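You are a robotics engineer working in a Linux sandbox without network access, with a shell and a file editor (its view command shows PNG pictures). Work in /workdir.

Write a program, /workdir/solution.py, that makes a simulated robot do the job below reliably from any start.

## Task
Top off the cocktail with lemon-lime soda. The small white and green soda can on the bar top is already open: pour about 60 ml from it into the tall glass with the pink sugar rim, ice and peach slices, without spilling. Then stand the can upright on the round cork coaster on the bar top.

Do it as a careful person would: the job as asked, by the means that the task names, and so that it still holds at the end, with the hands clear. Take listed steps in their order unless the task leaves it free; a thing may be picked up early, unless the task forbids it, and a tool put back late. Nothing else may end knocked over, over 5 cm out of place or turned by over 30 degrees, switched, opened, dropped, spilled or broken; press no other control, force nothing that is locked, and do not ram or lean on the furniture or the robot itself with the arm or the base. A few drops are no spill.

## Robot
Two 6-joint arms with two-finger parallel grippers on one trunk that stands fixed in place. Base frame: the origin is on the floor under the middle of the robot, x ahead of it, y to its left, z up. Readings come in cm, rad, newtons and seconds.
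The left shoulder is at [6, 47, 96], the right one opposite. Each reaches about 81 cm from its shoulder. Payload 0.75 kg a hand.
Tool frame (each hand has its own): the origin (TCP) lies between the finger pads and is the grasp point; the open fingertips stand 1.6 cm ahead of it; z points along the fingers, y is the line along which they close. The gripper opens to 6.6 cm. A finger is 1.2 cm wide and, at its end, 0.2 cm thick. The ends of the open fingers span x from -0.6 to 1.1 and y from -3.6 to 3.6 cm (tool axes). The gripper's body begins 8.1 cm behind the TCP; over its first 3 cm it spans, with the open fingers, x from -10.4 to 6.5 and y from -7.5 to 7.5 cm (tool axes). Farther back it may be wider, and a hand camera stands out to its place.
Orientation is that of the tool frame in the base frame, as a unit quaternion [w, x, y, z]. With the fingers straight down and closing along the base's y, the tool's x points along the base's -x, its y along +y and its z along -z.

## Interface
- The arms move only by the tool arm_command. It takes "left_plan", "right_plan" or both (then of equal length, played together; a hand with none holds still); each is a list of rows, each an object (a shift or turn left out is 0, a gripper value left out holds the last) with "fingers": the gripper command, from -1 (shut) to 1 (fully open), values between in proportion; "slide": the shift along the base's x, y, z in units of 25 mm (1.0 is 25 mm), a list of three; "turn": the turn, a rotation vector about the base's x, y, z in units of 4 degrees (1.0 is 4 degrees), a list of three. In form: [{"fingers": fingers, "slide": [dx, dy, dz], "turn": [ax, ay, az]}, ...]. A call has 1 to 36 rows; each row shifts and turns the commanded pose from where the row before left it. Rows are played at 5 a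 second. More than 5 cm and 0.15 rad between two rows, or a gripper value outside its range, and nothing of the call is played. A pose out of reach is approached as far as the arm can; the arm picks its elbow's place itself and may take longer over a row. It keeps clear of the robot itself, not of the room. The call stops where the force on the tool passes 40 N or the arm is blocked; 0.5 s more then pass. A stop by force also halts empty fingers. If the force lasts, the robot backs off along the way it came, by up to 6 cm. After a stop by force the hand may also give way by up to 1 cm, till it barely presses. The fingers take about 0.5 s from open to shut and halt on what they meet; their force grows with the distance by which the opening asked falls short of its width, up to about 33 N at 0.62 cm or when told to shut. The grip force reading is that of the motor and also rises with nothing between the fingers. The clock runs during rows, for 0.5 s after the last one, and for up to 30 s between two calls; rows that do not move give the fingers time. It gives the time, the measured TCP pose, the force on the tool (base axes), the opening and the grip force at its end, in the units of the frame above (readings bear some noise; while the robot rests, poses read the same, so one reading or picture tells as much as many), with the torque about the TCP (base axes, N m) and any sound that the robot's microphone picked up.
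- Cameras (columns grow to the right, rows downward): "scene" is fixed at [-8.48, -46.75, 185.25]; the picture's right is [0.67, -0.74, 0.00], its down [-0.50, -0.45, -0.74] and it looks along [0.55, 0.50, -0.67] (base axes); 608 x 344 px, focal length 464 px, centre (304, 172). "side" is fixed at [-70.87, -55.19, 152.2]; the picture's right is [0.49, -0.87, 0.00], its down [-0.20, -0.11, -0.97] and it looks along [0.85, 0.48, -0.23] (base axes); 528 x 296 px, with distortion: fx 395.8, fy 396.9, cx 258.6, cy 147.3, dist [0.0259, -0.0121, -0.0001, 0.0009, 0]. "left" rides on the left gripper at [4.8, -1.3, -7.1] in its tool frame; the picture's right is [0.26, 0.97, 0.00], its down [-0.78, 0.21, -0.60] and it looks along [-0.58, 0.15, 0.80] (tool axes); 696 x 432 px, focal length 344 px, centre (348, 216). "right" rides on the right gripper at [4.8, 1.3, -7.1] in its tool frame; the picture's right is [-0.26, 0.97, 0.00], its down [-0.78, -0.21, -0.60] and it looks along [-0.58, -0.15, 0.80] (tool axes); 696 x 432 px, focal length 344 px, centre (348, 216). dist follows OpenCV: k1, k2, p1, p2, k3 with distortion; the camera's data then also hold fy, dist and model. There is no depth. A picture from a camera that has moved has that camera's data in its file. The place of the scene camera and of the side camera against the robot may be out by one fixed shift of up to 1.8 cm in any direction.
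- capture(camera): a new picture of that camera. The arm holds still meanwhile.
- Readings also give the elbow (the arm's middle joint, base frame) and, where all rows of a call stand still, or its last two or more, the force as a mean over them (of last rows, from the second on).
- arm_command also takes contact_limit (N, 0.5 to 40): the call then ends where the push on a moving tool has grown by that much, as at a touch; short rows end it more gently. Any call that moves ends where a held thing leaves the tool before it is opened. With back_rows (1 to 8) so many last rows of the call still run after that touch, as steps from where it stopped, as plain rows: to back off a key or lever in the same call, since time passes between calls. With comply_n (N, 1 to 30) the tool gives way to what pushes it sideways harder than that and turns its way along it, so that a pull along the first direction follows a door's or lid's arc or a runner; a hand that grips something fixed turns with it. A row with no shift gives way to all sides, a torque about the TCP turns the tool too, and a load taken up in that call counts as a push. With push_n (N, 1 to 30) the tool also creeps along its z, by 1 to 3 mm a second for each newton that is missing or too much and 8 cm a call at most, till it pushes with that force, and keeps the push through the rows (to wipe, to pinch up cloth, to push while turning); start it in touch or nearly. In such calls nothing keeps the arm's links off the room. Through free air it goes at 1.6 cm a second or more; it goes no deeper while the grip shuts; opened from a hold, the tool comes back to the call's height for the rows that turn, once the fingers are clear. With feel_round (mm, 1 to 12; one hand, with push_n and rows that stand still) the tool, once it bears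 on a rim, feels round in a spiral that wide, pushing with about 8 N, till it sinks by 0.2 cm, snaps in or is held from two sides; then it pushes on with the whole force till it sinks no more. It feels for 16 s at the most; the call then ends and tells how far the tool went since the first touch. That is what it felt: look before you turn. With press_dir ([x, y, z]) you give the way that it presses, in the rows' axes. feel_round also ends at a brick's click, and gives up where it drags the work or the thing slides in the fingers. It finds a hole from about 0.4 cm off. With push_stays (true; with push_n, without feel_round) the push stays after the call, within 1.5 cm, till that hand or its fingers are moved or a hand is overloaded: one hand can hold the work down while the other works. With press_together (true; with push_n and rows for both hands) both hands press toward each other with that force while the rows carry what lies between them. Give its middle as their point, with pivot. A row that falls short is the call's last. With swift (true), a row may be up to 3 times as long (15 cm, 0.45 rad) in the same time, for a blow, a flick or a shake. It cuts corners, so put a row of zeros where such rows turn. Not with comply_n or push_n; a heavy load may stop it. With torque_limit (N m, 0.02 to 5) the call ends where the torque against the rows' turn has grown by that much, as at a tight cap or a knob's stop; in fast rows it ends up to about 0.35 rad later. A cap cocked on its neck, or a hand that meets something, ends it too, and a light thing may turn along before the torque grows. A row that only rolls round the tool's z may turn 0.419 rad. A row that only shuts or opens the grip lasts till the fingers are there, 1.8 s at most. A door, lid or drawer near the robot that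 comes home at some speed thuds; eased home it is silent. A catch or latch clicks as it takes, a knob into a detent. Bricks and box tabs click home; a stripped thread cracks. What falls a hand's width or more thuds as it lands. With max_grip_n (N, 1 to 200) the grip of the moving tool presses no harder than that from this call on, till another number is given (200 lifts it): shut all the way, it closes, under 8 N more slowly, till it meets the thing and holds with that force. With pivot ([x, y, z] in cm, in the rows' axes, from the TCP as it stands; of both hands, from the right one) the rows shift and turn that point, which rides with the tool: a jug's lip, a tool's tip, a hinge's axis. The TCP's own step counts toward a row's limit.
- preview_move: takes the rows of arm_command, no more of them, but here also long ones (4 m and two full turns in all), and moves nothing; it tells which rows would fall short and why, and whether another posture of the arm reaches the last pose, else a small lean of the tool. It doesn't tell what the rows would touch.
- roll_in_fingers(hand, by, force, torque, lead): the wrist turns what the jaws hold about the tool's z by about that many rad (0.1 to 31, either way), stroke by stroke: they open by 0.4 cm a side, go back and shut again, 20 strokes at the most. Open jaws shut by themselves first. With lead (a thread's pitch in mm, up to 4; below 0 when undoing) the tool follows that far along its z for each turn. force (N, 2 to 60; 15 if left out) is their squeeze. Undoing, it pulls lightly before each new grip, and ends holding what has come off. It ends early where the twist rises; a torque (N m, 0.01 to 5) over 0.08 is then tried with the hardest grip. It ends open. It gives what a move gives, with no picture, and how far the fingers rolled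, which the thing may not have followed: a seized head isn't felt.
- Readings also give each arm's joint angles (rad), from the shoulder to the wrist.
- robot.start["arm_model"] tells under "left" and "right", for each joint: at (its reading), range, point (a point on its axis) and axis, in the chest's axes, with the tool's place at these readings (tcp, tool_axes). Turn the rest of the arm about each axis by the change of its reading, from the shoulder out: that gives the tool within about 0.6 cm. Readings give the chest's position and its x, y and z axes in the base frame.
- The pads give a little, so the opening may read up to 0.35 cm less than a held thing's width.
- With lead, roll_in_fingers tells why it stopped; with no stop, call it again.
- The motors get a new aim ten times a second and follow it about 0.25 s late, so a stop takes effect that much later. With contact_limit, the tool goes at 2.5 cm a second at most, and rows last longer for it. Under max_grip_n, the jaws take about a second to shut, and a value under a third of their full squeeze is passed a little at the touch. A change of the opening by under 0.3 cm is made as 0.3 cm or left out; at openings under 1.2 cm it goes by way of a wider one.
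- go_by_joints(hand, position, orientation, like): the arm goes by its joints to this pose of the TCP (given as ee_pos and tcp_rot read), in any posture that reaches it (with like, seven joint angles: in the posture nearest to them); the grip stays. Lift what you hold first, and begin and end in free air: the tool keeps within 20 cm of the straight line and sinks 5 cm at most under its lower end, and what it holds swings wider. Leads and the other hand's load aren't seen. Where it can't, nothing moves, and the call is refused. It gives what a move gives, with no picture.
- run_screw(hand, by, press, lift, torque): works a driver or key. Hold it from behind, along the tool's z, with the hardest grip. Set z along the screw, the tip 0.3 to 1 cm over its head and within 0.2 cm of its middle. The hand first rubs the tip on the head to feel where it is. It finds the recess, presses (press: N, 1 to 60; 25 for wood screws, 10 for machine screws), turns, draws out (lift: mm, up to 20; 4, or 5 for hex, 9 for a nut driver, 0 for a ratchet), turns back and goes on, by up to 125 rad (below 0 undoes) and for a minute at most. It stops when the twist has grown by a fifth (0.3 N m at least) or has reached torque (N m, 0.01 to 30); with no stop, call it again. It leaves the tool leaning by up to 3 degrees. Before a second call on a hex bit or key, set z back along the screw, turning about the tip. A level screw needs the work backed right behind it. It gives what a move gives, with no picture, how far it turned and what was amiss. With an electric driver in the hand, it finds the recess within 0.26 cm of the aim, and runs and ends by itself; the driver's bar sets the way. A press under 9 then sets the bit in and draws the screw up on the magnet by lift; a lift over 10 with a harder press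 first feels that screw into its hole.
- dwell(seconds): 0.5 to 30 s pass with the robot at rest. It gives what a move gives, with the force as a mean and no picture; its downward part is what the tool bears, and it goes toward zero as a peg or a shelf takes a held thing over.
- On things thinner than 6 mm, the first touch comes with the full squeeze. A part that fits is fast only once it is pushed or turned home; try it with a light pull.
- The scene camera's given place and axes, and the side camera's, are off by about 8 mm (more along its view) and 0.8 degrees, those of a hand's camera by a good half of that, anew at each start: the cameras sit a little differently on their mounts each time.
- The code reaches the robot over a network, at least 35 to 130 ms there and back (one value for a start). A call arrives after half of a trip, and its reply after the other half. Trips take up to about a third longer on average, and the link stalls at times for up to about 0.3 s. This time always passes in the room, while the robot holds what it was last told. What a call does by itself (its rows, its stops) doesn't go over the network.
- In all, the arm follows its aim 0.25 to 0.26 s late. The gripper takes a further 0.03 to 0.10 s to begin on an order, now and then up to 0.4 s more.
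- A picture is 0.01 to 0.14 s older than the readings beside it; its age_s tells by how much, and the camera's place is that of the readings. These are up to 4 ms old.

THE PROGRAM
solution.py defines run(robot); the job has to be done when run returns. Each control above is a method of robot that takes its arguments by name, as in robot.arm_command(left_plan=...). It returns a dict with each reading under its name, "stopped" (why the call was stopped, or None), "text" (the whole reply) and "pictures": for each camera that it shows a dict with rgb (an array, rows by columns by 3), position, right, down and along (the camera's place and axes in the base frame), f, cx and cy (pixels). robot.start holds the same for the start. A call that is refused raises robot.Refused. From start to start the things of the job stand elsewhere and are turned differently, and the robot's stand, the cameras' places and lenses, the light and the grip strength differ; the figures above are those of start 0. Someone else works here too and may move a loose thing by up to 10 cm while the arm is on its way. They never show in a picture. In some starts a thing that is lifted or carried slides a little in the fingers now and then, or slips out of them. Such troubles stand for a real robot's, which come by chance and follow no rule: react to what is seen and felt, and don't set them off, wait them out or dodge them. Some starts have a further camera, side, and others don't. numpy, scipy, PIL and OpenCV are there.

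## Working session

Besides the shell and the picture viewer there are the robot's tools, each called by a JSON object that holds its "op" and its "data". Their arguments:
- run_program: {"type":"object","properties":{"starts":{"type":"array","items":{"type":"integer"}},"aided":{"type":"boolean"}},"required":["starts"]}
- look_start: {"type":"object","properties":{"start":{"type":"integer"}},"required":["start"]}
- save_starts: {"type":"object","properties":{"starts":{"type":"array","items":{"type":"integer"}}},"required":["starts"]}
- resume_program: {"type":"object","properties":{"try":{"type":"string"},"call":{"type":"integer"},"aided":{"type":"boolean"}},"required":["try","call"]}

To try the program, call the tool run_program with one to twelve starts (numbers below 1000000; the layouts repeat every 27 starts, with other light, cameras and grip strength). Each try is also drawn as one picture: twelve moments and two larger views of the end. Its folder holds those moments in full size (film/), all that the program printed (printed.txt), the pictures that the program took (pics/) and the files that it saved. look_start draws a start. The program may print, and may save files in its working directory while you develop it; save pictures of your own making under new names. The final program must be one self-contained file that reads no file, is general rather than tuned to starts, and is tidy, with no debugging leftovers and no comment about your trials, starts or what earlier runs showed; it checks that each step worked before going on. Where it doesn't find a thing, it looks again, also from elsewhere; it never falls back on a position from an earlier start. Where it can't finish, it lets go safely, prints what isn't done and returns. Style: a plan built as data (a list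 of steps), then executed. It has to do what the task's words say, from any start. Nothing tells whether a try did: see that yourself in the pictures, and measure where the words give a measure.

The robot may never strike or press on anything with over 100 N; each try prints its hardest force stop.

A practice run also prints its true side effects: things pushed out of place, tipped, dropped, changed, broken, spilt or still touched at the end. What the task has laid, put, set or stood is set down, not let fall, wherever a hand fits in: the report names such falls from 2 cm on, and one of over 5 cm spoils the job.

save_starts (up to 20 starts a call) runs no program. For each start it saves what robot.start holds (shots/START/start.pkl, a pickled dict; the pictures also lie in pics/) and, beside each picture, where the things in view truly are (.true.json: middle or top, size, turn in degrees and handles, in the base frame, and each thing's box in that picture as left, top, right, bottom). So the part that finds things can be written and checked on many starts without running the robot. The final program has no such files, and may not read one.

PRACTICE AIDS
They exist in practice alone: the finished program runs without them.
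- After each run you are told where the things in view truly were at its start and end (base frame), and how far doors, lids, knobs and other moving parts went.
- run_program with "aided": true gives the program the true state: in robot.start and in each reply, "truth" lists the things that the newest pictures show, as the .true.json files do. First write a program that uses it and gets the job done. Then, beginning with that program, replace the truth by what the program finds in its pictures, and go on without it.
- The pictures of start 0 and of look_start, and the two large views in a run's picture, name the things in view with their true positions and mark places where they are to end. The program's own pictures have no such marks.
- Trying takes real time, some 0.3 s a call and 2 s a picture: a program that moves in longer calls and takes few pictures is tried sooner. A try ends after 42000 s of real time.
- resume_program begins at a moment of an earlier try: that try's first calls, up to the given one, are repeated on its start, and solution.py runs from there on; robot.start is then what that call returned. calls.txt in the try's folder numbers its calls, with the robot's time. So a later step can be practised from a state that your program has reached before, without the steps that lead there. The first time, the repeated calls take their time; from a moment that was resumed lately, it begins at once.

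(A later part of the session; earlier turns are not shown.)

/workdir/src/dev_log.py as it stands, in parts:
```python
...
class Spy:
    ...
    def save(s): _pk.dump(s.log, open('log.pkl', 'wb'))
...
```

{"op": "run_program", "data": {"starts": [251,250,226,227,228,229,230,231,232,233,234,235]}}

```text
start 251: the program ran to its end; ended at 205 s after 130 calls; force stops 0; side effects: none; picture: runs/034_start251/film.png
truly, at the start (base frame, cm): lemon-lime soda can middle [53.7, -0.6, 99.4], turned -144.0 degrees; sugar-rimmed glass middle [64.0, 20.0, 105.8], turned 135.0 degrees; coaster middle [50.5, 15.8, 94.8], turned 150.0 degrees; ice cube middle [36.1, 51.9, 99.5], turned 139.0 degrees; ice cube middle [40.2, 49.6, 100.1], turned 93.0 degrees; ice cube middle [34.6, 56.0, 99.3], turned 148.0 degrees; ice cube middle [38.0, 54.6, 99.4], turned -90.0 degrees; ice cube middle [38.9, 50.3, 97.6], turned 151.0 degrees; ice cube middle [40.8, 53.1, 99.3], turned 151.0 degrees; ice cube middle [40.0, 57.6, 100.6], turned -159.0 degrees; ice cube middle [44.2, 52.6, 101.2], turned 129.0 degrees; ice cube middle [43.0, 50.5, 99.2], turned 153.0 degrees; ice cube middle [37.4, 58.0, 98.9], turned -166.0 degrees; ice bucket middle [40.6, 56.2, 100.5], turned 135.0 degrees; ice cube middle [36.2, 60.7, 99.1], turned 107.0 degrees; ice cube middle [40.4, 53.0, 96.4], turned 154.0 degrees
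truly, at the end (base frame, cm): lemon-lime soda can middle [50.3, 15.4, 100.0], turned -79.0 degrees; sugar-rimmed glass middle [64.0, 20.0, 105.8], turned 135.0 degrees; coaster middle [50.5, 15.8, 94.8], turned 150.0 degrees; ice bucket middle [40.6, 56.2, 100.5], turned 135.0 degrees; ice cube middle [62.6, 20.4, 116.5], turned 142.0 degrees; ice cube middle [65.6, 19.4, 113.8], turned 134.0 degrees
truly, parts that move: ring pull turns from 0 (shut) to 85 (open) degrees: -0 at the start, -0 to -0 on the way, -0 at the end
About 62 ml of soda are in the glass.

start 250: the program ran to its end; ended at 248 s after 168 calls; force stops 0; side effects: none; picture: runs/034_start250/film.png
truly, at the start (base frame, cm): lemon-lime soda can middle [43.1, -13.2, 99.4], turned -158.0 degrees; sugar-rimmed glass middle [62.4, -21.6, 105.8], turned 45.0 degrees; coaster middle [62.4, 1.1, 94.8], turned -131.0 degrees; pour spout middle [38.3, -47.9, 124.6], turned 69.0 degrees; peach vodka bottle middle [38.3, -47.9, 108.8], turned 69.0 degrees; pour spout middle [34.6, -58.7, 125.2], turned 69.0 degrees; peach schnapps bottle middle [34.6, -58.7, 109.1], turned 69.0 degrees; twist-off cap middle [50.2, -58.0, 117.1], turned 75.0 degrees; peach bellini bottle middle [50.2, -58.0, 105.8], turned 75.0 degrees; peach slice middle [23.2, -68.5, 95.8], turned -135.0 degrees; peach bowl middle [24.7, -70.0, 97.3], turned 45.0 degrees; peach slice middle [26.3, -71.6, 95.8], turned 45.0 degrees; nectarine middle [44.9, -68.9, 97.4], turned 65.0 degrees; ice cube middle [62.8, -20.2, 116.6], turned 52.0 degrees
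truly, at the end (base frame, cm): lemon-lime soda can middle [61.8, 1.7, 100.0], turned 109.0 degrees; sugar-rimmed glass middle [62.4, -21.6, 105.8], turned 45.0 degrees; coaster middle [62.4, 1.1, 94.8], turned -131.0 degrees; pour spout middle [38.3, -47.9, 124.6], turned 69.0 degrees; peach vodka bottle middle [38.3, -47.9, 108.8], turned 69.0 degrees; pour spout middle [34.6, -58.7, 125.2], turned 69.0 degrees; peach schnapps bottle middle [34.6, -58.7, 109.1], turned 69.0 degrees; twist-off cap middle [50.2, -58.0, 117.1], turned 75.0 degrees; ice cube middle [62.8, -20.2, 116.6], turned 52.0 degrees; peach bellini bottle middle [50.2, -58.0, 105.8], turned 75.0 degrees
truly, parts that move: ring pull turns from 0 (shut) to 85 (open) degrees: -0 at the start, -0 to -0 on the way, -0 at the end; scored flap turns from 0 (shut) to 80 (open) degrees: 80 at the start, 80 to 80 on the way, 80 at the end
About 59 ml of soda are in the glass.

start 226: the program ran to its end; ended at 293 s after 191 calls; force stops 0; side effects: none; picture: runs/034_start226/film.png
truly, at the start (base frame, cm): lemon-lime soda can middle [31.4, -21.7, 99.4], turned -96.0 degrees; sugar-rimmed glass middle [54.4, -16.2, 105.8], turned 90.0 degrees; coaster middle [35.8, 5.9, 94.8], turned 165.0 degrees; pour spout middle [56.0, -51.8, 124.6], turned 114.0 degrees; peach vodka bottle middle [56.0, -51.8, 108.8], turned 114.0 degrees; paper straw middle [59.8, 48.9, 105.3], turned 96.0 degrees; pint glass middle [60.1, 45.9, 102.0], turned 90.0 degrees; pour spout middle [61.0, -62.0, 125.2], turned 114.0 degrees; peach schnapps bottle middle [61.0, -62.0, 109.1], turned 114.0 degrees; ice cube middle [55.1, -17.6, 113.9], turned 88.0 degrees; ice cube middle [53.7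, -14.9, 116.6], turned 97.0 degrees; ice cube middle [63.6, 32.3, 99.1], turned 62.0 degrees; ice cube middle [62.5, 29.6, 98.9], turned 149.0 degrees; twist-off cap middle [71.5, -50.5, 117.1], turned 120.0 degrees; ice cube middle [64.0, 27.4, 100.6], turned 156.0 degrees; ice cube middle [66.4, 31.3, 99.1], turned 68.0 degrees
truly, at the end (base frame, cm): lemon-lime soda can middle [35.4, 6.0, 100.0], turned 114.0 degrees; sugar-rimmed glass middle [54.4, -16.2, 105.8], turned 90.0 degrees; coaster middle [35.8, 5.9, 94.8], turned 164.0 degrees; ring pull middle [35.7, 5.2, 104.8], turned to -0.0 degrees (shut 0.0, open 85.0); ice cube middle [53.7, -14.9, 116.6], turned 97.0 degrees; pour spout middle [56.0, -51.8, 124.6], turned 114.0 degrees; peach vodka bottle middle [56.0, -51.8, 108.8], turned 114.0 degrees; ice cube middle [62.5, 29.6, 98.9], turned 149.0 degrees; paper straw middle [59.8, 48.9, 105.3], turned 96.0 degrees; pint glass middle [60.1, 45.9, 102.0], turned 90.0 degrees; ice cube middle [64.0, 27.4, 100.6], turned 156.0 degrees
truly, parts that move: ring pull turns from 0 (shut) to 85 (open) degrees: -0 at the start, -0 to -0 on the way, -0 at the end
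About 59 ml of soda are in the glass.

start 227: the program ran to its end; ended at 209 s after 148 calls; force stops 0; side effects: none; picture: runs/034_start227/film.png
truly, at the start (base frame, cm): lemon-lime soda can middle [46.7, -23.6, 99.4], turned 57.0 degrees; sugar-rimmed glass middle [54.4, -11.2, 105.8], turned 90.0 degrees; coaster middle [42.4, 11.0, 94.8], turned 30.0 degrees; pour spout middle [56.0, -46.8, 124.6], turned 114.0 degrees; peach vodka bottle middle [56.0, -46.8, 108.8], turned 114.0 degrees; paper straw middle [57.2, 49.9, 105.3], turned -165.0 degrees; paper straw middle [57.0, 51.3, 105.3], turned 166.0 degrees; paper straw middle [57.8, 48.8, 105.3], turned -132.0 degrees; ring pull middle [46.2, -24.3, 104.2], turned to -0.0 degrees (shut 0.0, open 85.0); paper straw middle [57.8, 52.9, 105.3], turned 143.0 degrees; paper straw middle [59.8, 53.9, 105.3], turned 96.0 degrees; paper straw middle [61.8, 48.4, 105.3], turned -46.0 degrees; pour spout middle [61.0, -57.0, 125.2], turned 114.0 degrees; pint glass middle [60.1, 50.9, 102.0], turned 90.0 degrees; paper straw middle [62.5, 49.0, 105.3], turned -35.0 degrees; peach schnapps bottle middle [61.0, -57.0, 109.1], turned 114.0 degrees
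truly, at the end (base frame, cm): lemon-lime soda can middle [42.4, 11.2, 100.0], turned 121.0 degrees; sugar-rimmed glass middle [54.4, -11.2, 105.8], turned 90.0 degrees; coaster middle [42.4, 11.0, 94.8], turned 30.0 degrees; ring pull middle [42.8, 10.5, 104.8], turned to -0.0 degrees (shut 0.0, open 85.0); ice cube middle [52.4, -10.7, 113.9], turned 85.0 degrees; ice cube middle [55.1, -12.6, 113.8], turned 89.0 degrees; ice cube middle [53.7, -9.9, 116.5], turned 97.0 degrees; pour spout middle [56.0, -46.8, 124.6], turned 114.0 degrees; ice cube middle [55.4, -9.7, 113.8], turned 85.0 degrees; peach vodka bottle middle [56.0, -46.8, 108.8], turned 114.0 degrees; ice cube middle [59.1, 35.1, 99.3], turned 103.0 degrees; ice cube middle [60.4, 31.7, 99.4], turned -135.0 degrees; paper straw middle [57.2, 49.9, 105.3], turned -165.0 degrees; paper straw middle [57.8, 48.8, 105.3], turned -132.0 degrees; ice cube middle [61.4, 28.7, 99.3], turned 106.0 degrees; paper straw middle [57.0, 51.3, 105.3], turned 166.0 degrees
truly, parts that move: ring pull turns from 0 (shut) to 85 (open) degrees: -0 at the start, -0 to -0 on the way, -0 at the end
About 62 ml of soda are in the glass.

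start 228: the program ran to its end; ended at 244 s after 169 calls; force stops 0; side effects: none; picture: runs/034_start228/film.png
truly, at the start (base frame, cm): lemon-lime soda can middle [35.7, -16.7, 99.4], turned 173.0 degrees; sugar-rimmed glass middle [54.4, -16.2, 105.8], turned 90.0 degrees; coaster middle [41.7, 0.6, 94.8], turned -15.0 degrees; pour spout middle [56.0, -51.8, 124.6], turned 114.0 degrees; peach vodka bottle middle [56.0, -51.8, 108.8], turned 114.0 degrees; paper straw middle [57.0, 46.3, 105.3], turned 166.0 degrees; paper straw middle [57.2, 44.9, 105.3], turned -165.0 degrees; paper straw middle [57.3, 47.1, 105.3], turned 154.0 degrees; paper straw middle [57.8, 47.9, 105.3], turned 143.0 degrees; paper straw middle [57.8, 43.8, 105.3], turned -132.0 degrees; paper straw middle [58.5, 48.5, 105.3], turned 130.0 degrees; paper straw middle [59.8, 48.9, 105.3], turned 96.0 degrees; pint glass middle [60.1, 45.9, 102.0], turned 90.0 degrees; paper straw middle [61.8, 43.4, 105.3], turned -46.0 degrees; paper straw middle [62.5, 44.0, 105.3], turned -35.0 degrees; pour spout middle [61.0, -62.0, 125.2], turned 114.0 degrees
truly, at the end (base frame, cm): lemon-lime soda can middle [41.0, 0.9, 100.0], turned 104.0 degrees; sugar-rimmed glass middle [54.4, -16.2, 105.8], turned 90.0 degrees; coaster middle [41.7, 0.6, 94.8], turned -15.0 degrees; ice cube middle [53.7, -14.9, 116.6], turned 97.0 degrees; ice cube middle [55.1, -17.6, 113.8], turned 88.0 degrees; ring pull middle [41.2, 0.0, 104.8], turned to -0.0 degrees (shut 0.0, open 85.0); pour spout middle [56.0, -51.8, 124.6], turned 114.0 degrees; peach vodka bottle middle [56.0, -51.8, 108.8], turned 114.0 degrees; ice cube middle [58.5, 21.6, 100.1], turned 48.0 degrees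; paper straw middle [57.2, 44.9, 105.3], turned -165.0 degrees; paper straw middle [57.8, 43.8, 105.3], turned -132.0 degrees; paper straw middle [57.3, 47.1, 105.3], turned 154.0 degrees; paper straw middle [57.8, 47.9, 105.3], turned 143.0 degrees; ice cube middle [61.4, 23.7, 99.3], turned 106.0 degrees; paper straw middle [58.5, 48.5, 105.3], turned 130.0 degrees
truly, parts that move: ring pull turns from 0 (shut) to 85 (open) degrees: -0 at the start, -0 to -0 on the way, -0 at the end
About 59 ml of soda are in the glass.

start 229: the program ran to its end; ended at 250 s after 172 calls; force stops 0; side effects: none; picture: runs/034_start229/film.png
truly, at the start (base frame, cm): lemon-lime soda can middle [37.2, -32.9, 99.4], turned -29.0 degrees; sugar-rimmed glass middle [54.4, -16.2, 105.8], turned 90.0 degrees; coaster middle [49.7, -0.4, 94.8], turned 84.0 degrees; ring pull middle [36.5, -32.5, 104.2], turned to -0.0 degrees (shut 0.0, open 85.0); peach vodka bottle middle [56.0, -51.8, 108.8], turned 114.0 degrees; paper straw middle [57.0, 46.3, 105.3], turned 166.0 degrees; paper straw middle [57.2, 44.9, 105.3], turned -165.0 degrees; paper straw middle [57.3, 47.1, 105.3], turned 154.0 degrees; paper straw middle [57.8, 47.9, 105.3], turned 143.0 degrees; paper straw middle [57.8, 43.8, 105.3], turned -132.0 degrees; paper straw middle [58.5, 48.5, 105.3], turned 130.0 degrees; paper straw middle [59.8, 48.9, 105.3], turned 96.0 degrees; pint glass middle [60.1, 45.9, 102.0], turned 90.0 degrees; paper straw middle [61.8, 43.4, 105.3], turned -46.0 degrees; paper straw middle [62.5, 44.0, 105.3], turned -35.0 degrees; peach schnapps bottle middle [61.0, -62.0, 109.1], turned 114.0 degrees
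truly, at the end (base frame, cm): lemon-lime soda can middle [49.8, -0.2, 100.0], turned 94.0 degrees; sugar-rimmed glass middle [54.4, -16.2, 105.8], turned 90.0 degrees; coaster middle [49.7, -0.4, 94.8], turned 84.0 degrees; ice cube middle [53.7, -14.9, 116.5], turned 97.0 degrees; ice cube middle [55.1, -17.6, 113.8], turned 88.0 degrees; ice cube middle [55.4, -14.7, 113.8], turned 85.0 degrees; ice cube middle [57.2, 26.2, 99.5], turned 94.0 degrees; peach vodka bottle middle [56.0, -51.8, 108.8], turned 114.0 degrees; ring pull middle [49.9, -1.0, 104.8], turned to -0.0 degrees (shut 0.0, open 85.0); ice cube middle [58.5, 21.6, 100.1], turned 48.0 degrees; paper straw middle [57.2, 44.9, 105.3], turned -165.0 degrees; paper straw middle [57.8, 43.8, 105.3], turned -132.0 degrees; ice cube middle [59.1, 30.1, 99.3], turned 103.0 degrees; paper straw middle [57.0, 46.3, 105.3], turned 166.0 degrees; ice cube middle [58.1, 23.0, 97.6], turned 106.0 degrees; paper straw middle [57.3, 47.1, 105.3], turned 154.0 degrees
truly, parts that move: ring pull turns from 0 (shut) to 85 (open) degrees: -0 at the start, -0 to -0 on the way, -0 at the end
About 65 ml of soda are in the glass.

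start 230: the program ran to its end; ended at 277 s after 190 calls; force stops 0; side effects: none; picture: runs/034_start230/film.png
truly, at the start (base frame, cm): lemon-lime soda can middle [41.8, -12.8, 99.4], turned 50.0 degrees; sugar-rimmed glass middle [54.4, -11.2, 105.8], turned 90.0 degrees; coaster middle [30.2, -1.7, 94.8], turned -180.0 degrees; pour spout middle [56.0, -46.8, 124.6], turned 114.0 degrees; peach vodka bottle middle [56.0, -46.8, 108.8], turned 114.0 degrees; paper straw middle [57.0, 51.3, 105.3], turned 166.0 degrees; paper straw middle [57.2, 49.9, 105.3], turned -165.0 degrees; paper straw middle [57.3, 52.1, 105.3], turned 154.0 degrees; paper straw middle [57.8, 48.8, 105.3], turned -132.0 degrees; paper straw middle [57.8, 52.9, 105.3], turned 143.0 degrees; paper straw middle [58.5, 53.5, 105.3], turned 130.0 degrees; paper straw middle [61.8, 48.4, 105.3], turned -46.0 degrees; pint glass middle [60.1, 50.9, 102.0], turned 90.0 degrees; pour spout middle [61.0, -57.0, 125.2], turned 114.0 degrees; peach schnapps bottle middle [61.0, -57.0, 109.1], turned 114.0 degrees; ice bucket middle [63.5, 31.0, 100.5], turned 90.0 degrees
truly, at the end (base frame, cm): lemon-lime soda can middle [29.6, -1.2, 100.0], turned 121.0 degrees; sugar-rimmed glass middle [54.4, -11.2, 105.8], turned 90.0 degrees; coaster middle [30.2, -1.7, 94.8], turned -180.0 degrees; ring pull middle [30.1, -1.9, 104.8], turned to -0.0 degrees (shut 0.0, open 85.0); ice cube middle [53.7, -9.9, 116.6], turned 97.0 degrees; pour spout middle [56.0, -46.8, 124.6], turned 114.0 degrees; peach vodka bottle middle [56.0, -46.8, 108.8], turned 114.0 degrees
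truly, parts that move: ring pull turns from 0 (shut) to 85 (open) degrees: -0 at the start, -0 to -0 on the way, -0 at the end
Setback: the can has slid in the fingers.
About 59 ml of soda are in the glass.

start 231: the program ran to its end; ended at 256 s after 174 calls; force stops 0; side effects: none; picture: runs/034_start231/film.png
truly, at the start (base frame, cm): lemon-lime soda can middle [41.5, -37.4, 99.4], turned 21.0 degrees; sugar-rimmed glass middle [54.4, -16.2, 105.8], turned 90.0 degrees; coaster middle [41.4, 5.1, 94.8], turned -15.0 degrees; ring pull middle [40.7, -37.7, 104.2], turned to -0.0 degrees (shut 0.0, open 85.0); pour spout middle [56.0, -51.8, 124.6], turned 114.0 degrees; peach vodka bottle middle [56.0, -51.8, 108.8], turned 114.0 degrees; paper straw middle [57.0, 46.3, 105.3], turned 166.0 degrees; paper straw middle [57.2, 44.9, 105.3], turned -165.0 degrees; paper straw middle [57.3, 47.1, 105.3], turned 154.0 degrees; paper straw middle [57.8, 43.8, 105.3], turned -132.0 degrees; paper straw middle [58.5, 48.5, 105.3], turned 130.0 degrees; paper straw middle [59.8, 48.9, 105.3], turned 96.0 degrees; pint glass middle [60.1, 45.9, 102.0], turned 90.0 degrees; paper straw middle [62.5, 44.0, 105.3], turned -35.0 degrees; pour spout middle [61.0, -62.0, 125.2], turned 114.0 degrees; peach schnapps bottle middle [61.0, -62.0, 109.1], turned 114.0 degrees
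truly, at the end (base frame, cm): lemon-lime soda can middle [41.0, 5.1, 100.0], turned 108.0 degrees; sugar-rimmed glass middle [54.4, -16.2, 105.8], turned 90.0 degrees; coaster middle [41.5, 5.2, 94.8], turned -15.0 degrees; ring pull middle [41.2, 4.3, 104.8], turned to -0.0 degrees (shut 0.0, open 85.0); ice cube middle [53.7, -14.9, 116.6], turned 97.0 degrees; ice cube middle [55.1, -17.6, 113.8], turned 88.0 degrees; ice cube middle [55.4, -14.7, 113.8], turned 85.0 degrees; pour spout middle [56.0, -51.8, 124.6], turned 114.0 degrees; peach vodka bottle middle [56.0, -51.8, 108.8], turned 114.0 degrees; paper straw middle [57.2, 44.9, 105.3], turned -165.0 degrees; paper straw middle [58.5, 48.5, 105.3], turned 130.0 degrees; paper straw middle [61.8, 43.4, 105.3], turned -46.0 degrees; paper straw middle [59.8, 48.9, 105.3], turned 96.0 degrees
truly, parts that move: ring pull turns from 0 (shut) to 85 (open) degrees: -0 at the start, -0 to -0 on the way, -0 at the end
About 61 ml of soda are in the glass.

start 232: the program ran to its end; ended at 254 s after 170 calls; force stops 0; side effects: none; picture: runs/034_start232/film.png
truly, at the start (base frame, cm): lemon-lime soda can middle [32.7, -11.2, 99.4], turned -22.0 degrees; sugar-rimmed glass middle [54.4, -11.2, 105.8], turned 90.0 degrees; coaster middle [42.8, 0.8, 94.8], turned -172.0 degrees; pour spout middle [56.0, -46.8, 124.6], turned 114.0 degrees; peach vodka bottle middle [56.0, -46.8, 108.8], turned 114.0 degrees; paper straw middle [57.2, 49.9, 105.3], turned -165.0 degrees; paper straw middle [57.0, 51.3, 105.3], turned 166.0 degrees; paper straw middle [57.3, 52.1, 105.3], turned 154.0 degrees; paper straw middle [57.8, 48.8, 105.3], turned -132.0 degrees; paper straw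 middle [57.8, 52.9, 105.3], turned 143.0 degrees; paper straw middle [58.5, 53.5, 105.3], turned 130.0 degrees; paper straw middle [59.8, 53.9, 105.3], turned 96.0 degrees; paper straw middle [61.8, 48.4, 105.3], turned -46.0 degrees; pint glass middle [60.1, 50.9, 102.0], turned 90.0 degrees; pour spout middle [61.0, -57.0, 125.2], turned 114.0 degrees; paper straw middle [62.5, 49.0, 105.3], turned -35.0 degrees
truly, at the end (base frame, cm): lemon-lime soda can middle [41.5, 1.7, 100.0], turned 106.0 degrees; sugar-rimmed glass middle [54.4, -11.2, 105.8], turned 90.0 degrees; coaster middle [42.8, 0.8, 94.8], turned -172.0 degrees; ice cube middle [55.1, -12.6, 113.8], turned 88.0 degrees; ice cube middle [53.7, -9.9, 116.6], turned 97.0 degrees; ring pull middle [41.8, 0.9, 104.8], turned to -0.0 degrees (shut 0.0, open 85.0); pour spout middle [56.0, -46.8, 124.6], turned 114.0 degrees; peach vodka bottle middle [56.0, -46.8, 108.8], turned 114.0 degrees; ice cube middle [57.2, 31.2, 99.5], turned 94.0 degrees; ice cube middle [58.5, 26.6, 100.1], turned 48.0 degrees; ice cube middle [60.4, 31.7, 99.4], turned -135.0 degrees; paper straw middle [57.8, 48.8, 105.3], turned -132.0 degrees; paper straw middle [57.2, 49.9, 105.3], turned -165.0 degrees; ice cube middle [61.4, 28.7, 99.3], turned 106.0 degrees; paper straw middle [57.0, 51.3, 105.3], turned 166.0 degrees
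truly, parts that move: ring pull turns from 0 (shut) to 85 (open) degrees: -0 at the start, -0 to -0 on the way, -0 at the end
About 60 ml of soda are in the glass.

start 233: the program ran to its end; ended at 215 s after 141 calls; force stops 0; side effects: none; picture: runs/034_start233/film.png
truly, at the start (base frame, cm): lemon-lime soda can middle [45.6, -27.8, 99.4], turned 129.0 degrees; sugar-rimmed glass middle [54.4, -11.2, 105.8], turned 90.0 degrees; coaster middle [31.0, 10.7, 94.8], turned -164.0 degrees; ring pull middle [46.1, -28.5, 104.2], turned to -0.0 degrees (shut 0.0, open 85.0); pour spout middle [56.0, -46.8, 124.6], turned 114.0 degrees; peach vodka bottle middle [56.0, -46.8, 108.8], turned 114.0 degrees; paper straw middle [57.2, 49.9, 105.3], turned -165.0 degrees; paper straw middle [57.0, 51.3, 105.3], turned 166.0 degrees; paper straw middle [57.3, 52.1, 105.3], turned 154.0 degrees; paper straw middle [57.8, 48.8, 105.3], turned -132.0 degrees; paper straw middle [58.5, 53.5, 105.3], turned 130.0 degrees; paper straw middle [59.8, 53.9, 105.3], turned 96.0 degrees; paper straw middle [61.8, 48.4, 105.3], turned -46.0 degrees; pint glass middle [60.1, 50.9, 102.0], turned 90.0 degrees; peach schnapps bottle middle [61.0, -57.0, 109.1], turned 114.0 degrees; ice cube middle [59.1, 35.1, 99.3], turned 103.0 degrees
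truly, at the end (base frame, cm): lemon-lime soda can middle [30.7, 10.6, 100.0], turned 132.0 degrees; sugar-rimmed glass middle [54.4, -11.2, 105.8], turned 90.0 degrees; coaster middle [31.0, 10.8, 94.8], turned -164.0 degrees; ring pull middle [31.3, 10.0, 104.8], turned to -0.0 degrees (shut 0.0, open 85.0); ice cube middle [53.7, -9.9, 116.6], turned 97.0 degrees; pour spout middle [56.0, -46.8, 124.6], turned 114.0 degrees; ice cube middle [55.4, -9.7, 113.8], turned 85.0 degrees; peach vodka bottle middle [56.0, -46.8, 108.8], turned 114.0 degrees; ice cube middle [59.1, 35.1, 99.3], turned 103.0 degrees; ice cube middle [60.4, 31.7, 99.4], turned -135.0 degrees; paper straw middle [57.2, 49.9, 105.3], turned -165.0 degrees; paper straw middle [57.8, 48.8, 105.3], turned -132.0 degrees; paper straw middle [57.0, 51.3, 105.3], turned 166.0 degrees
truly, parts that move: ring pull turns from 0 (shut) to 85 (open) degrees: -0 at the start, -0 to -0 on the way, -0 at the end
About 60 ml of soda are in the glass.

start 234: the program ran to its end; ended at 538 s after 259 calls; force stops 0; side effects: soda tipped; spilled 38 ml or g; soda was dropped, not set down; something was spilt; picture: runs/034_start234/film.png
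truly, at the start (base frame, cm): lemon-lime soda can middle [42.9, -13.2, 99.4], turned 24.0 degrees; sugar-rimmed glass middle [54.4, -11.2, 105.8], turned 90.0 degrees; coaster middle [35.4, 6.7, 94.8], turned 166.0 degrees; pour spout middle [56.0, -46.8, 124.6], turned 114.0 degrees; peach vodka bottle middle [56.0, -46.8, 108.8], turned 114.0 degrees; paper straw middle [57.2, 49.9, 105.3], turned -165.0 degrees; paper straw middle [57.0, 51.3, 105.3], turned 166.0 degrees; paper straw middle [57.3, 52.1, 105.3], turned 154.0 degrees; paper straw middle [57.8, 48.8, 105.3], turned -132.0 degrees; paper straw middle [57.8, 52.9, 105.3], turned 143.0 degrees; paper straw middle [58.5, 53.5, 105.3], turned 130.0 degrees; paper straw middle [59.8, 53.9, 105.3], turned 96.0 degrees; paper straw middle [61.8, 48.4, 105.3], turned -46.0 degrees; pint glass middle [60.1, 50.9, 102.0], turned 90.0 degrees; pour spout middle [61.0, -57.0, 125.2], turned 114.0 degrees; paper straw middle [62.5, 49.0, 105.3], turned -35.0 degrees
truly, at the end (base frame, cm): lemon-lime soda can middle [45.6, -12.9, 97.4], turned 82.0 degrees; sugar-rimmed glass middle [54.5, -11.1, 105.8], turned 90.0 degrees; coaster middle [35.4, 6.7, 94.8], turned 166.0 degrees; ice cube middle [52.5, -10.7, 114.0], turned 84.0 degrees; pour spout middle [56.0, -46.8, 124.6], turned 114.0 degrees; ice cube middle [53.8, -9.8, 116.6], turned 96.0 degrees; ring pull middle [50.2, -14.3, 96.9], turned to -0.0 degrees (shut 0.0, open 85.0); peach vodka bottle middle [56.0, -46.8, 108.8], turned 114.0 degrees; ice cube middle [55.5, -9.7, 113.8], turned 84.0 degrees; ice cube middle [59.1, 35.1, 99.3], turned 103.0 degrees; ice cube middle [60.4, 31.7, 99.4], turned -135.0 degrees; ice cube middle [61.1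, 25.3, 99.2], turned 108.0 degrees; paper straw middle [57.8, 48.8, 105.3], turned -132.0 degrees; paper straw middle [57.2, 49.9, 105.3], turned -165.0 degrees
truly, parts that move: ring pull turns from 0 (shut) to 85 (open) degrees: -0 at the start, -0 to -0 on the way, -0 at the end
Setback: the can is not where it was.
Setback: the can has slid in the fingers.
Setback: the can has slid in the fingers.
Setback: the can is not where it was.
Setback: the can is not where it was.
Setback: the can is not where it was.
Setback: the can is not where it was.
Setback: the can is not where it was.
Setback: the can slipped out of the fingers.
Setback: the can is not in sight.
Setback: the can is not in sight.
Setback: the can is not in sight.
Not done: find the glass, the can and the coaster; take the can; pour 60 ml into the glass; stand the can on the coaster.
About 0 ml of soda are in the glass.

start 235: the program ran to its end; ended at 223 s after 156 calls; force stops 0; side effects: none; picture: runs/034_start235/film.png
truly, at the start (base frame, cm): lemon-lime soda can middle [34.0, -21.5, 99.4], turned 116.0 degrees; sugar-rimmed glass middle [54.4, -16.2, 105.8], turned 90.0 degrees; coaster middle [45.4, -0.3, 94.8], turned -152.0 degrees; pour spout middle [56.0, -51.8, 124.6], turned 114.0 degrees; peach vodka bottle middle [56.0, -51.8, 108.8], turned 114.0 degrees; paper straw middle [57.0, 46.3, 105.3], turned 166.0 degrees; paper straw middle [57.2, 44.9, 105.3], turned -165.0 degrees; paper straw middle [57.3, 47.1, 105.3], turned 154.0 degrees; paper straw middle [57.8, 47.9, 105.3], turned 143.0 degrees; paper straw middle [57.8, 43.8, 105.3], turned -132.0 degrees; pint glass middle [60.1, 45.9, 102.0], turned 90.0 degrees; paper straw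 middle [62.5, 44.0, 105.3], turned -35.0 degrees; pour spout middle [61.0, -62.0, 125.2], turned 114.0 degrees; peach schnapps bottle middle [61.0, -62.0, 109.1], turned 114.0 degrees; ice cube middle [55.1, -17.6, 113.9], turned 88.0 degrees; ice cube middle [53.7, -14.9, 116.6], turned 97.0 degrees
truly, at the end (base frame, cm): lemon-lime soda can middle [45.2, -0.1, 100.0], turned 104.0 degrees; sugar-rimmed glass middle [54.4, -16.1, 105.8], turned 90.0 degrees; coaster middle [45.4, -0.3, 94.8], turned -153.0 degrees; ice cube middle [53.7, -14.9, 116.5], turned 97.0 degrees; ice cube middle [55.1, -17.6, 113.8], turned 89.0 degrees; ice cube middle [55.4, -14.7, 113.8], turned 85.0 degrees; ring pull middle [45.4, -0.9, 104.8], turned to -0.0 degrees (shut 0.0, open 85.0); pour spout middle [56.0, -51.8, 124.6], turned 114.0 degrees; peach vodka bottle middle [56.0, -51.8, 108.8], turned 114.0 degrees; ice cube middle [58.5, 21.6, 100.1], turned 48.0 degrees; paper straw middle [57.8, 43.8, 105.3], turned -132.0 degrees
truly, parts that move: ring pull turns from 0 (shut) to 85 (open) degrees: -0 at the start, -0 to -0 on the way, -0 at the end
About 59 ml of soda are in the glass.
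```

View /workdir/runs/034_start234/film.png

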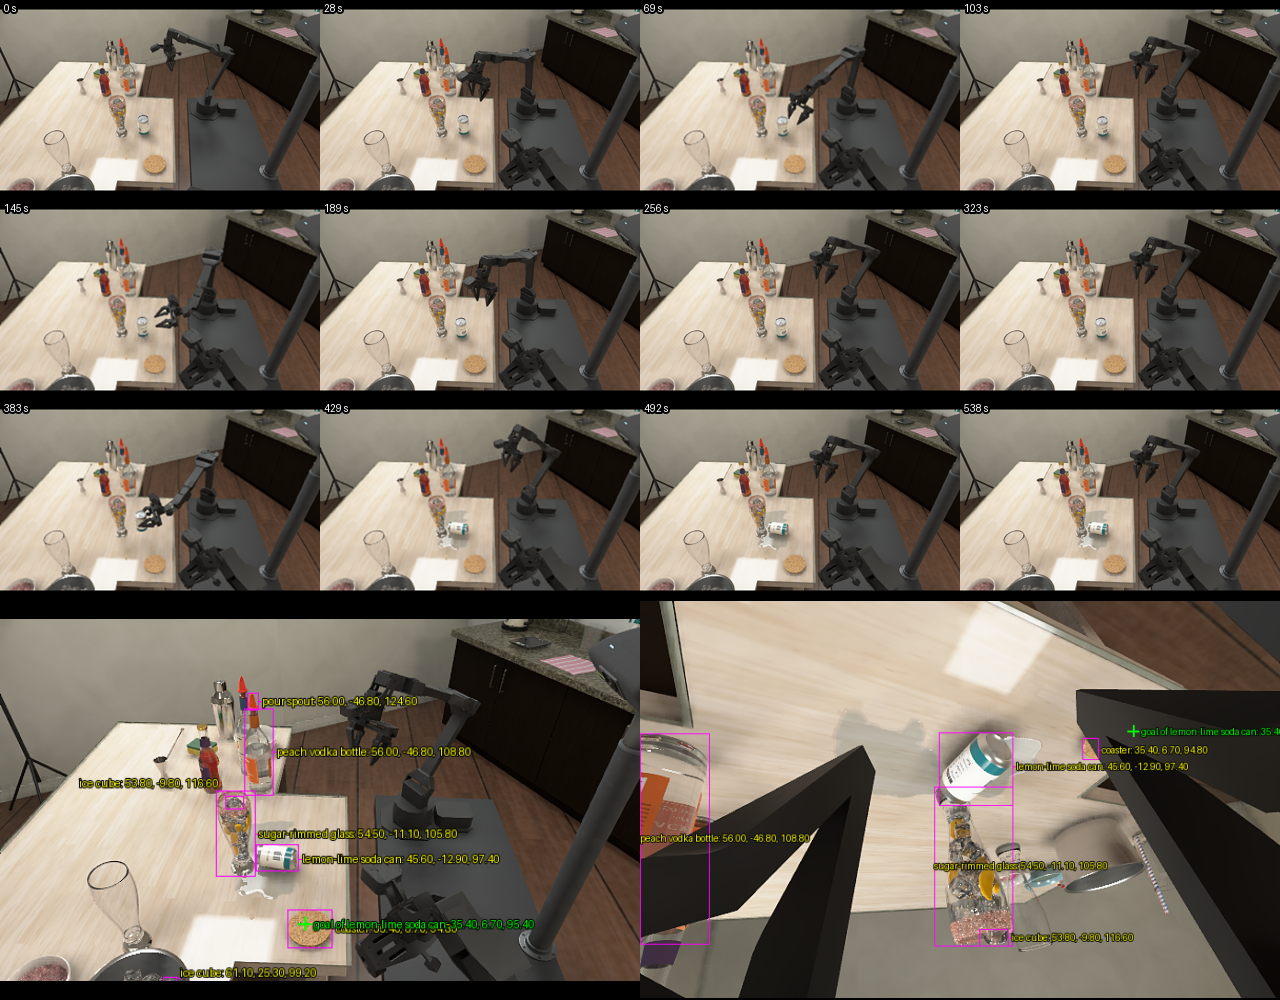

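```bash
cd /workdir && cat runs/034_start234/calls.txt | cut -c1-150 | head -270; ls runs/034_start234/pics | grep png | tr '\n' ' '
```

```text
1 0.1 s capture
2 8.6 s arm_command
3 8.7 s capture
4 14.2 s arm_command
5 18.5 s arm_command
6 18.6 s capture
7 23.4 s arm_command
8 23.6 s capture
9 28.0 s arm_command
10 28.2 s capture
11 28.3 s capture
12 35.7 s arm_command
13 37.5 s arm_command
14 37.7 s capture
15 40.2 s arm_command
16 41.0 s arm_command
17 41.1 s capture
18 43.0 s arm_command
19 43.8 s arm_command
20 44.7 s arm_command
21 44.8 s capture
22 47.9 s arm_command
23 48.7 s arm_command
24 50.5 s arm_command
25 52.2 s arm_command
26 57.9 s arm_command
27 59.4 s arm_command
28 60.4 s arm_command
29 61.2 s arm_command
30 62.0 s arm_command
31 63.0 s arm_command
32 63.8 s arm_command
33 64.7 s arm_command
34 66.3 s arm_command
35 69.2 s arm_command
36 71.3 s arm_command
37 73.5 s arm_command
38 73.7 s capture
39 73.8 s capture
40 79.1 s arm_command
41 81.0 s arm_command
42 81.1 s capture
43 83.2 s arm_command
44 85.2 s arm_command
45 88.7 s arm_command
46 90.9 s arm_command
47 91.1 s capture
48 95.8 s arm_command
49 97.9 s arm_command
50 98.0 s capture
51 102.8 s arm_command
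52 102.9 s capture
53 107.6 s arm_command
54 107.7 s capture
55 108.0 s capture
56 113.9 s arm_command
57 115.8 s arm_command
58 115.9 s capture
59 118.9 s arm_command
60 119.0 s capture
61 120.9 s arm_command
62 121.7 s arm_command
63 121.9 s capture
64 124.9 s arm_command
65 125.7 s arm_command
66 127.6 s arm_command
67 127.7 s capture
68 130.5 s arm_command
69 130.6 s capture
70 131.6 s arm_command
71 132.6 s arm_command
72 133.6 s arm_command
73 134.4 s arm_command
74 135.2 s arm_command
75 136.1 s arm_command
76 136.9 s arm_command
77 137.7 s arm_command
78 138.6 s arm_command
79 139.4 s arm_command
80 141.2 s arm_command
81 144.6 s arm_command
82 146.7 s arm_command
83 150.2 s arm_command
84 150.3 s capture
85 150.4 s capture
86 154.3 s arm_command
87 154.4 s capture
88 154.6 s capture
89 160.1 s arm_command
90 161.9 s arm_command
91 162.0 s capture
92 164.6 s arm_command
93 164.7 s capture
94 166.4 s arm_command
95 167.4 s arm_command
96 167.6 s capture
97 170.5 s arm_command
98 171.3 s arm_command
99 173.2 s arm_command
100 173.3 s capture
101 176.0 s arm_command
102 176.1 s capture
103 177.3 s arm_command
104 178.2 s arm_command
105 179.0 s arm_command
106 180.6 s arm_command
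107 183.5 s arm_command
108 185.6 s arm_command
109 188.9 s arm_command
110 189.0 s capture
111 189.1 s capture
112 192.9 s arm_command
113 193.0 s capture
114 193.1 s capture
115 198.4 s arm_command
116 200.2 s arm_command
117 200.3 s capture
118 202.7 s arm_command
119 204.7 s arm_command
120 208.2 s arm_command
121 210.5 s arm_command
122 210.6 s capture
123 215.6 s arm_command
124 217.7 s arm_command
125 217.8 s capture
126 222.5 s arm_command
127 222.6 s capture
128 227.2 s arm_command
129 227.4 s capture
130 227.5 s capture
131 232.8 s arm_command
132 234.6 s arm_command
133 234.7 s capture
134 237.0 s arm_command
135 239.1 s arm_command
136 242.4 s arm_command
137 244.7 s arm_command
138 244.8 s capture
139 249.3 s arm_command
140 251.3 s arm_command
141 251.5 s capture
142 256.1 s arm_command
143 256.2 s capture
144 260.8 s arm_command
145 261.0 s capture
146 261.1 s capture
147 266.4 s arm_command
148 268.3 s arm_command
149 268.4 s capture
150 270.7 s arm_command
151 272.8 s arm_command
152 276.0 s arm_command
153 278.4 s arm_command
154 278.5 s capture
155 283.4 s arm_command
156 285.4 s arm_command
157 285.5 s capture
158 289.9 s arm_command
159 290.1 s capture
160 294.7 s arm_command
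161 294.8 s capture
162 294.9 s capture
163 300.0 s arm_command
164 301.8 s arm_command
165 302.0 s capture
166 304.2 s arm_command
167 306.2 s arm_command
168 309.7 s arm_command
169 311.9 s arm_command
170 312.0 s capture
171 316.6 s arm_command
172 318.6 s arm_command
173 318.8 s capture
174 323.0 s arm_command
175 323.1 s capture
176 327.7 s arm_command
177 327.8 s capture
178 327.9 s capture
179 333.0 s arm_command
180 334.8 s arm_command
181 334.9 s capture
182 337.2 s arm_command
183 339.3 s arm_command
184 342.6 s arm_command
185 344.9 s arm_command
186 345.0 s capture
187 349.6 s arm_command
188 351.7 s arm_command
189 351.8 s capture
190 356.2 s arm_command
191 356.4 s capture
192 360.9 s arm_command
193 361.0 s capture
194 361.2 s capture
195 366.7 s arm_command
196 368.5 s arm_command
197 368.6 s capture
198 371.5 s arm_command
199 371.6 s capture
200 373.3 s arm_command
201 374.2 s arm_command
202 374.3 s capture
203 377.2 s arm_command
204 378.0 s arm_command
205 379.9 s arm_command
206 380.0 s capture
207 383.0 s arm_command
208 383.1 s capture
209 383.3 s capture
210 386.5 s arm_command
211 388.6 s arm_command
212 391.4 s arm_command
213 393.4 s arm_command
214 396.9 s arm_command
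215 399.1 s arm_command
216 399.3 s capture
217 404.2 s arm_command
218 404.4 s capture
219 412.7 s arm_command
220 412.8 s capture
221 420.4 s arm_command
222 423.0 s arm_command
223 423.1 s capture
224 428.9 s arm_command
225 429.1 s capture
226 436.9 s arm_command
227 437.1 s capture
228 444.0 s arm_command
229 444.1 s capture
230 448.1 s arm_command
231 448.2 s capture
232 452.9 s arm_command
233 453.0 s capture
234 461.1 s arm_command
235 461.2 s capture
236 468.7 s arm_command
237 471.2 s arm_command
238 471.3 s capture
239 476.8 s arm_command
240 477.1 s capture
241 485.2 s arm_command
242 485.3 s capture
243 492.1 s arm_command
244 492.2 s capture
245 496.1 s arm_command
246 496.2 s capture
247 500.6 s arm_command
248 500.7 s capture
249 508.4 s arm_command
250 508.6 s capture
251 515.5 s arm_command
252 518.0 s arm_command
253 518.1 s capture
254 523.6 s arm_command
255 523.8 s capture
256 531.4 s arm_command
257 531.5 s capture
258 538.3 s arm_command
259 538.4 s capture
000_left.png 000_right.png 000_scene.png 000_side.png 001_scene.png 004_left.png 008_right.png 011_scene.png 013_right.png 014_scene.png 018_right.png 022_right.png 026_right.png 047_right.png 048_scene.png 052_right.png 059_left.png 063_right.png 065_scene.png 067_right.png 068_scene.png 072_right.png 074_right.png 078_right.png 083_right.png 085_right.png 102_right.png 103_scene.png 105_right.png 106_scene.png 109_right.png 112_right.png 115_right.png 119_right.png 122_right.png 131_right.png 132_scene.png 134_right.png 135_scene.png 138_right.png 144_left.png 148_right.png 150_scene.png 152_right.png 153_scene.png 156_right.png 162_left.png 165_right.png 168_scene.png 170_right.png 171_scene.png 174_right.png 180_left.png 183_right.png 185_scene.png 187_right.png 188_scene.png 191_right.png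 197_left.png 200_right.png 202_scene.png 204_right.png 205_scene.png 208_right.png 213_left.png 217_right.png 219_scene.png 221_right.png 222_scene.png 225_right.png 227_right.png 230_right.png 234_right.png 237_right.png 238_scene.png 245_left.png 248_left.png 250_left.png 253_right.png 256_right.png 258_right.png 260_scene.png 262_left.png 264_left.png 266_left.png 270_right.png 272_right.png 274_right.png 276_scene.png 278_left.png 280_left.png 282_left.png 285_right.png 288_right.png 290_right.png 292_scene.png 
```

```bash
cd /workdir && timeout 550 python tools/levels.py 034 2>&1 | tail -20
```

```text
034_start226 fit 1.36 level 11.6 ml 59
034_start227 fit 1.27 level 11.8 ml 62
034_start228 fit 1.25 level 11.65 ml 59
034_start229 fit 1.31 level 12.0 ml 65
034_start230 fit 1.29 level 11.65 ml 59
034_start231 fit 1.33 level 11.75 ml 61
034_start232 fit 1.18 level 11.7 ml 60
034_start233 fit 1.29 level 11.7 ml 60
/workdir/runs/034_start234 no pour
034_start235 fit 1.35 level 11.6 ml 59
034_start250 fit 1.26 level 11.65 ml 59
034_start251 fit 1.24 level 11.75 ml 61
```

```bash
cd /workdir && python - <<'E'
from PIL import Image, ImageDraw
names="018 022 026 052 072 074 078 083 085 109 112 115 119 122 138 156 225 227 230 234 237".split()
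W,H=348,216
im=Image.new('RGB',(W*5,H*5))
for i,n in enumerate(names):
    a=Image.open(f'runs/034_start234/pics/{n}_right.png').convert('RGB').resize((W,H))
    ImageDraw.Draw(a).text((4,4),n,fill=(255,0,0))
    im.paste(a,((i%5)*W,(i//5)*H))
im.save('view/a.png')
E
```

```text
(no output)
```

View /workdir/view/a.png

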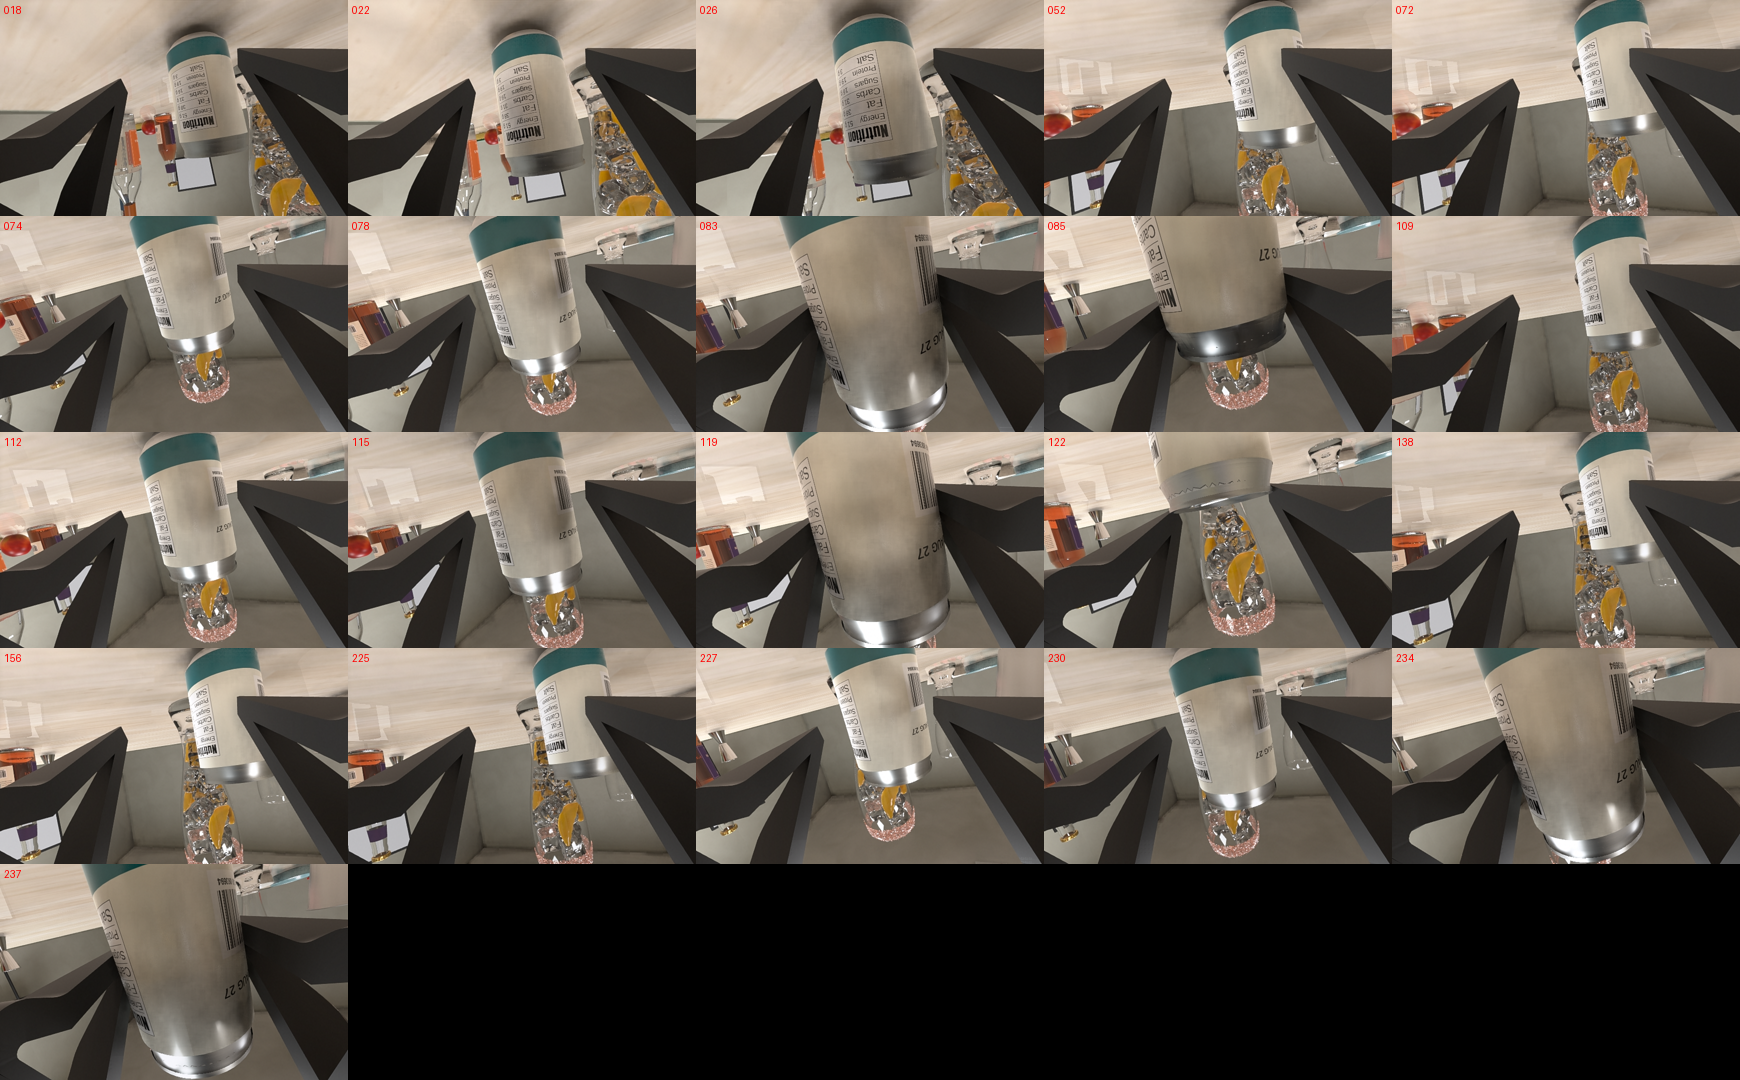

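```bash
cd /workdir && cat tools/levels.py | head -60; cat runs/034_start234/pics/138_right.json; ls src
```

```text
import sys,glob,json,numpy as np,cv2
sys.path.insert(0,'/workdir')
from solution import *
def load(f):
    J=json.load(open(f)); J['rgb']=cv2.imread(f[:-5]+'.png')[...,::-1].copy(); return J
tiles=[]; feet=[]
for run in sorted(glob.glob('/workdir/runs/%s_*'%sys.argv[1]),key=lambda r:int(r.split('start')[1])):
    best=[]
    for cam in ('left','right'):
        fs=sorted(f for f in glob.glob(run+'/pics/*_%s.json'%cam) if 'true' not in f); group=[]; groups=[]
        for f in fs:
            p=np.array(json.load(open(f))['position'])
            if group and np.linalg.norm(p-group[-1][1])<0.3: group.append((f,p))
            else: group=[(f,p)]; groups.append(group)
        long=[g for g in groups if len(g)>=5]
        long=[g for g in long if len(g)>=7 and np.linalg.norm(g[0][1]-g[-1][1])<1.5 and g[0][1][2]<116]
        if long and len(long[-1])>len(best): best=long[-1]
    if not best: print(run,'no pour'); continue
    first,last=View(load(best[0][0])),View(load(best[-1][0]))
    ahead=last.camera.p+36*unit(last.camera.R[:,2]*[1,1,0])
    g,sc=max((first.find(GLASS,upright([55,y,BAR]),(9,9,5),4.) for y in (-26,-11,4,19)),key=lambda r:r[1])
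    g,sc=first.find(GLASS,g,(1,1,1),2.)
    G=Gauge(first,g); lv=G.level(last,8.0)
    print(run.split('/')[-1],'fit %.2f'%sc,'level',lv and round(lv,2),'ml',lv and round(float(np.interp(lv,LEVELS,VOLUMES))))
    foot=last.pixels(g.p[None])[0].astype(int); pad=lambda v:np.pad(v.rgb,((200,200),(200,200),(0,0)))
    c=pad(last)[foot[1]+200-70:foot[1]+200+90,foot[0]+200-150:foot[0]+200+150][::-1,::-1,::-1].astype(np.uint8); c=cv2.resize(c,None,fx=1.5,fy=1.5)
    cv2.putText(c,run.split('start')[1],(2,16),0,0.6,(0,0,255),1); feet.append(c)
    front=g@upright(np.zeros(3),bearing(g.inverse().carry(last.camera.p)))
    H=np.arange(15.0,8.0,-0.025); r=np.interp(H,*np.array(GLASS.profile).T[::-1])
    wall=front.carry(circle(r[:,None],H[:,None],np.linspace(-1.3,1.3,190)))
    t=np.clip(last.sample(last.rgb,wall),0,255).astype(np.uint8)[...,::-1]
    t=np.ascontiguousarray(np.pad(t,((18,2),(0,24),(0,0)),constant_values=255))
    for ml in (45,60,75):
        y=18+int((15-np.interp(ml,VOLUMES,LEVELS))/0.025); cv2.line(t,(178,y),(194,y),(0,0,255),1); cv2.putText(t,str(ml),(195,y+4),0,0.4,(0,0,200),1)
    cv2.putText(t,run.split('start')[1],(2,13),0,0.5,(0,0,0),1); tiles.append(t)
while len(tiles)%6: tiles.append(tiles[0]*0)
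cv2.imwrite('/workdir/view/levels.png',np.vstack([np.hstack(tiles[i:i+6]) for i in range(0,len(tiles),6)]))
while len(feet)%3: feet.append(feet[0]*0)
cv2.imwrite('/workdir/view/feet.png',np.vstack([np.hstack(feet[i:i+3]) for i in range(0,len(feet),3)]))
{"position": [28.81, -15.83, 101.77], "right": [-0.2381, 0.96, 0.1478], "down": [0.0096, -0.1498, 0.9887], "along": [0.9712, 0.2368, 0.0264], "f": 343.6, "cx": 348.0, "cy": 216.0, "age_s": 0.032}a_head.py
b_vision.py
c_motion.py
d_job.py
dev_log.py
old_d_job.txt
```

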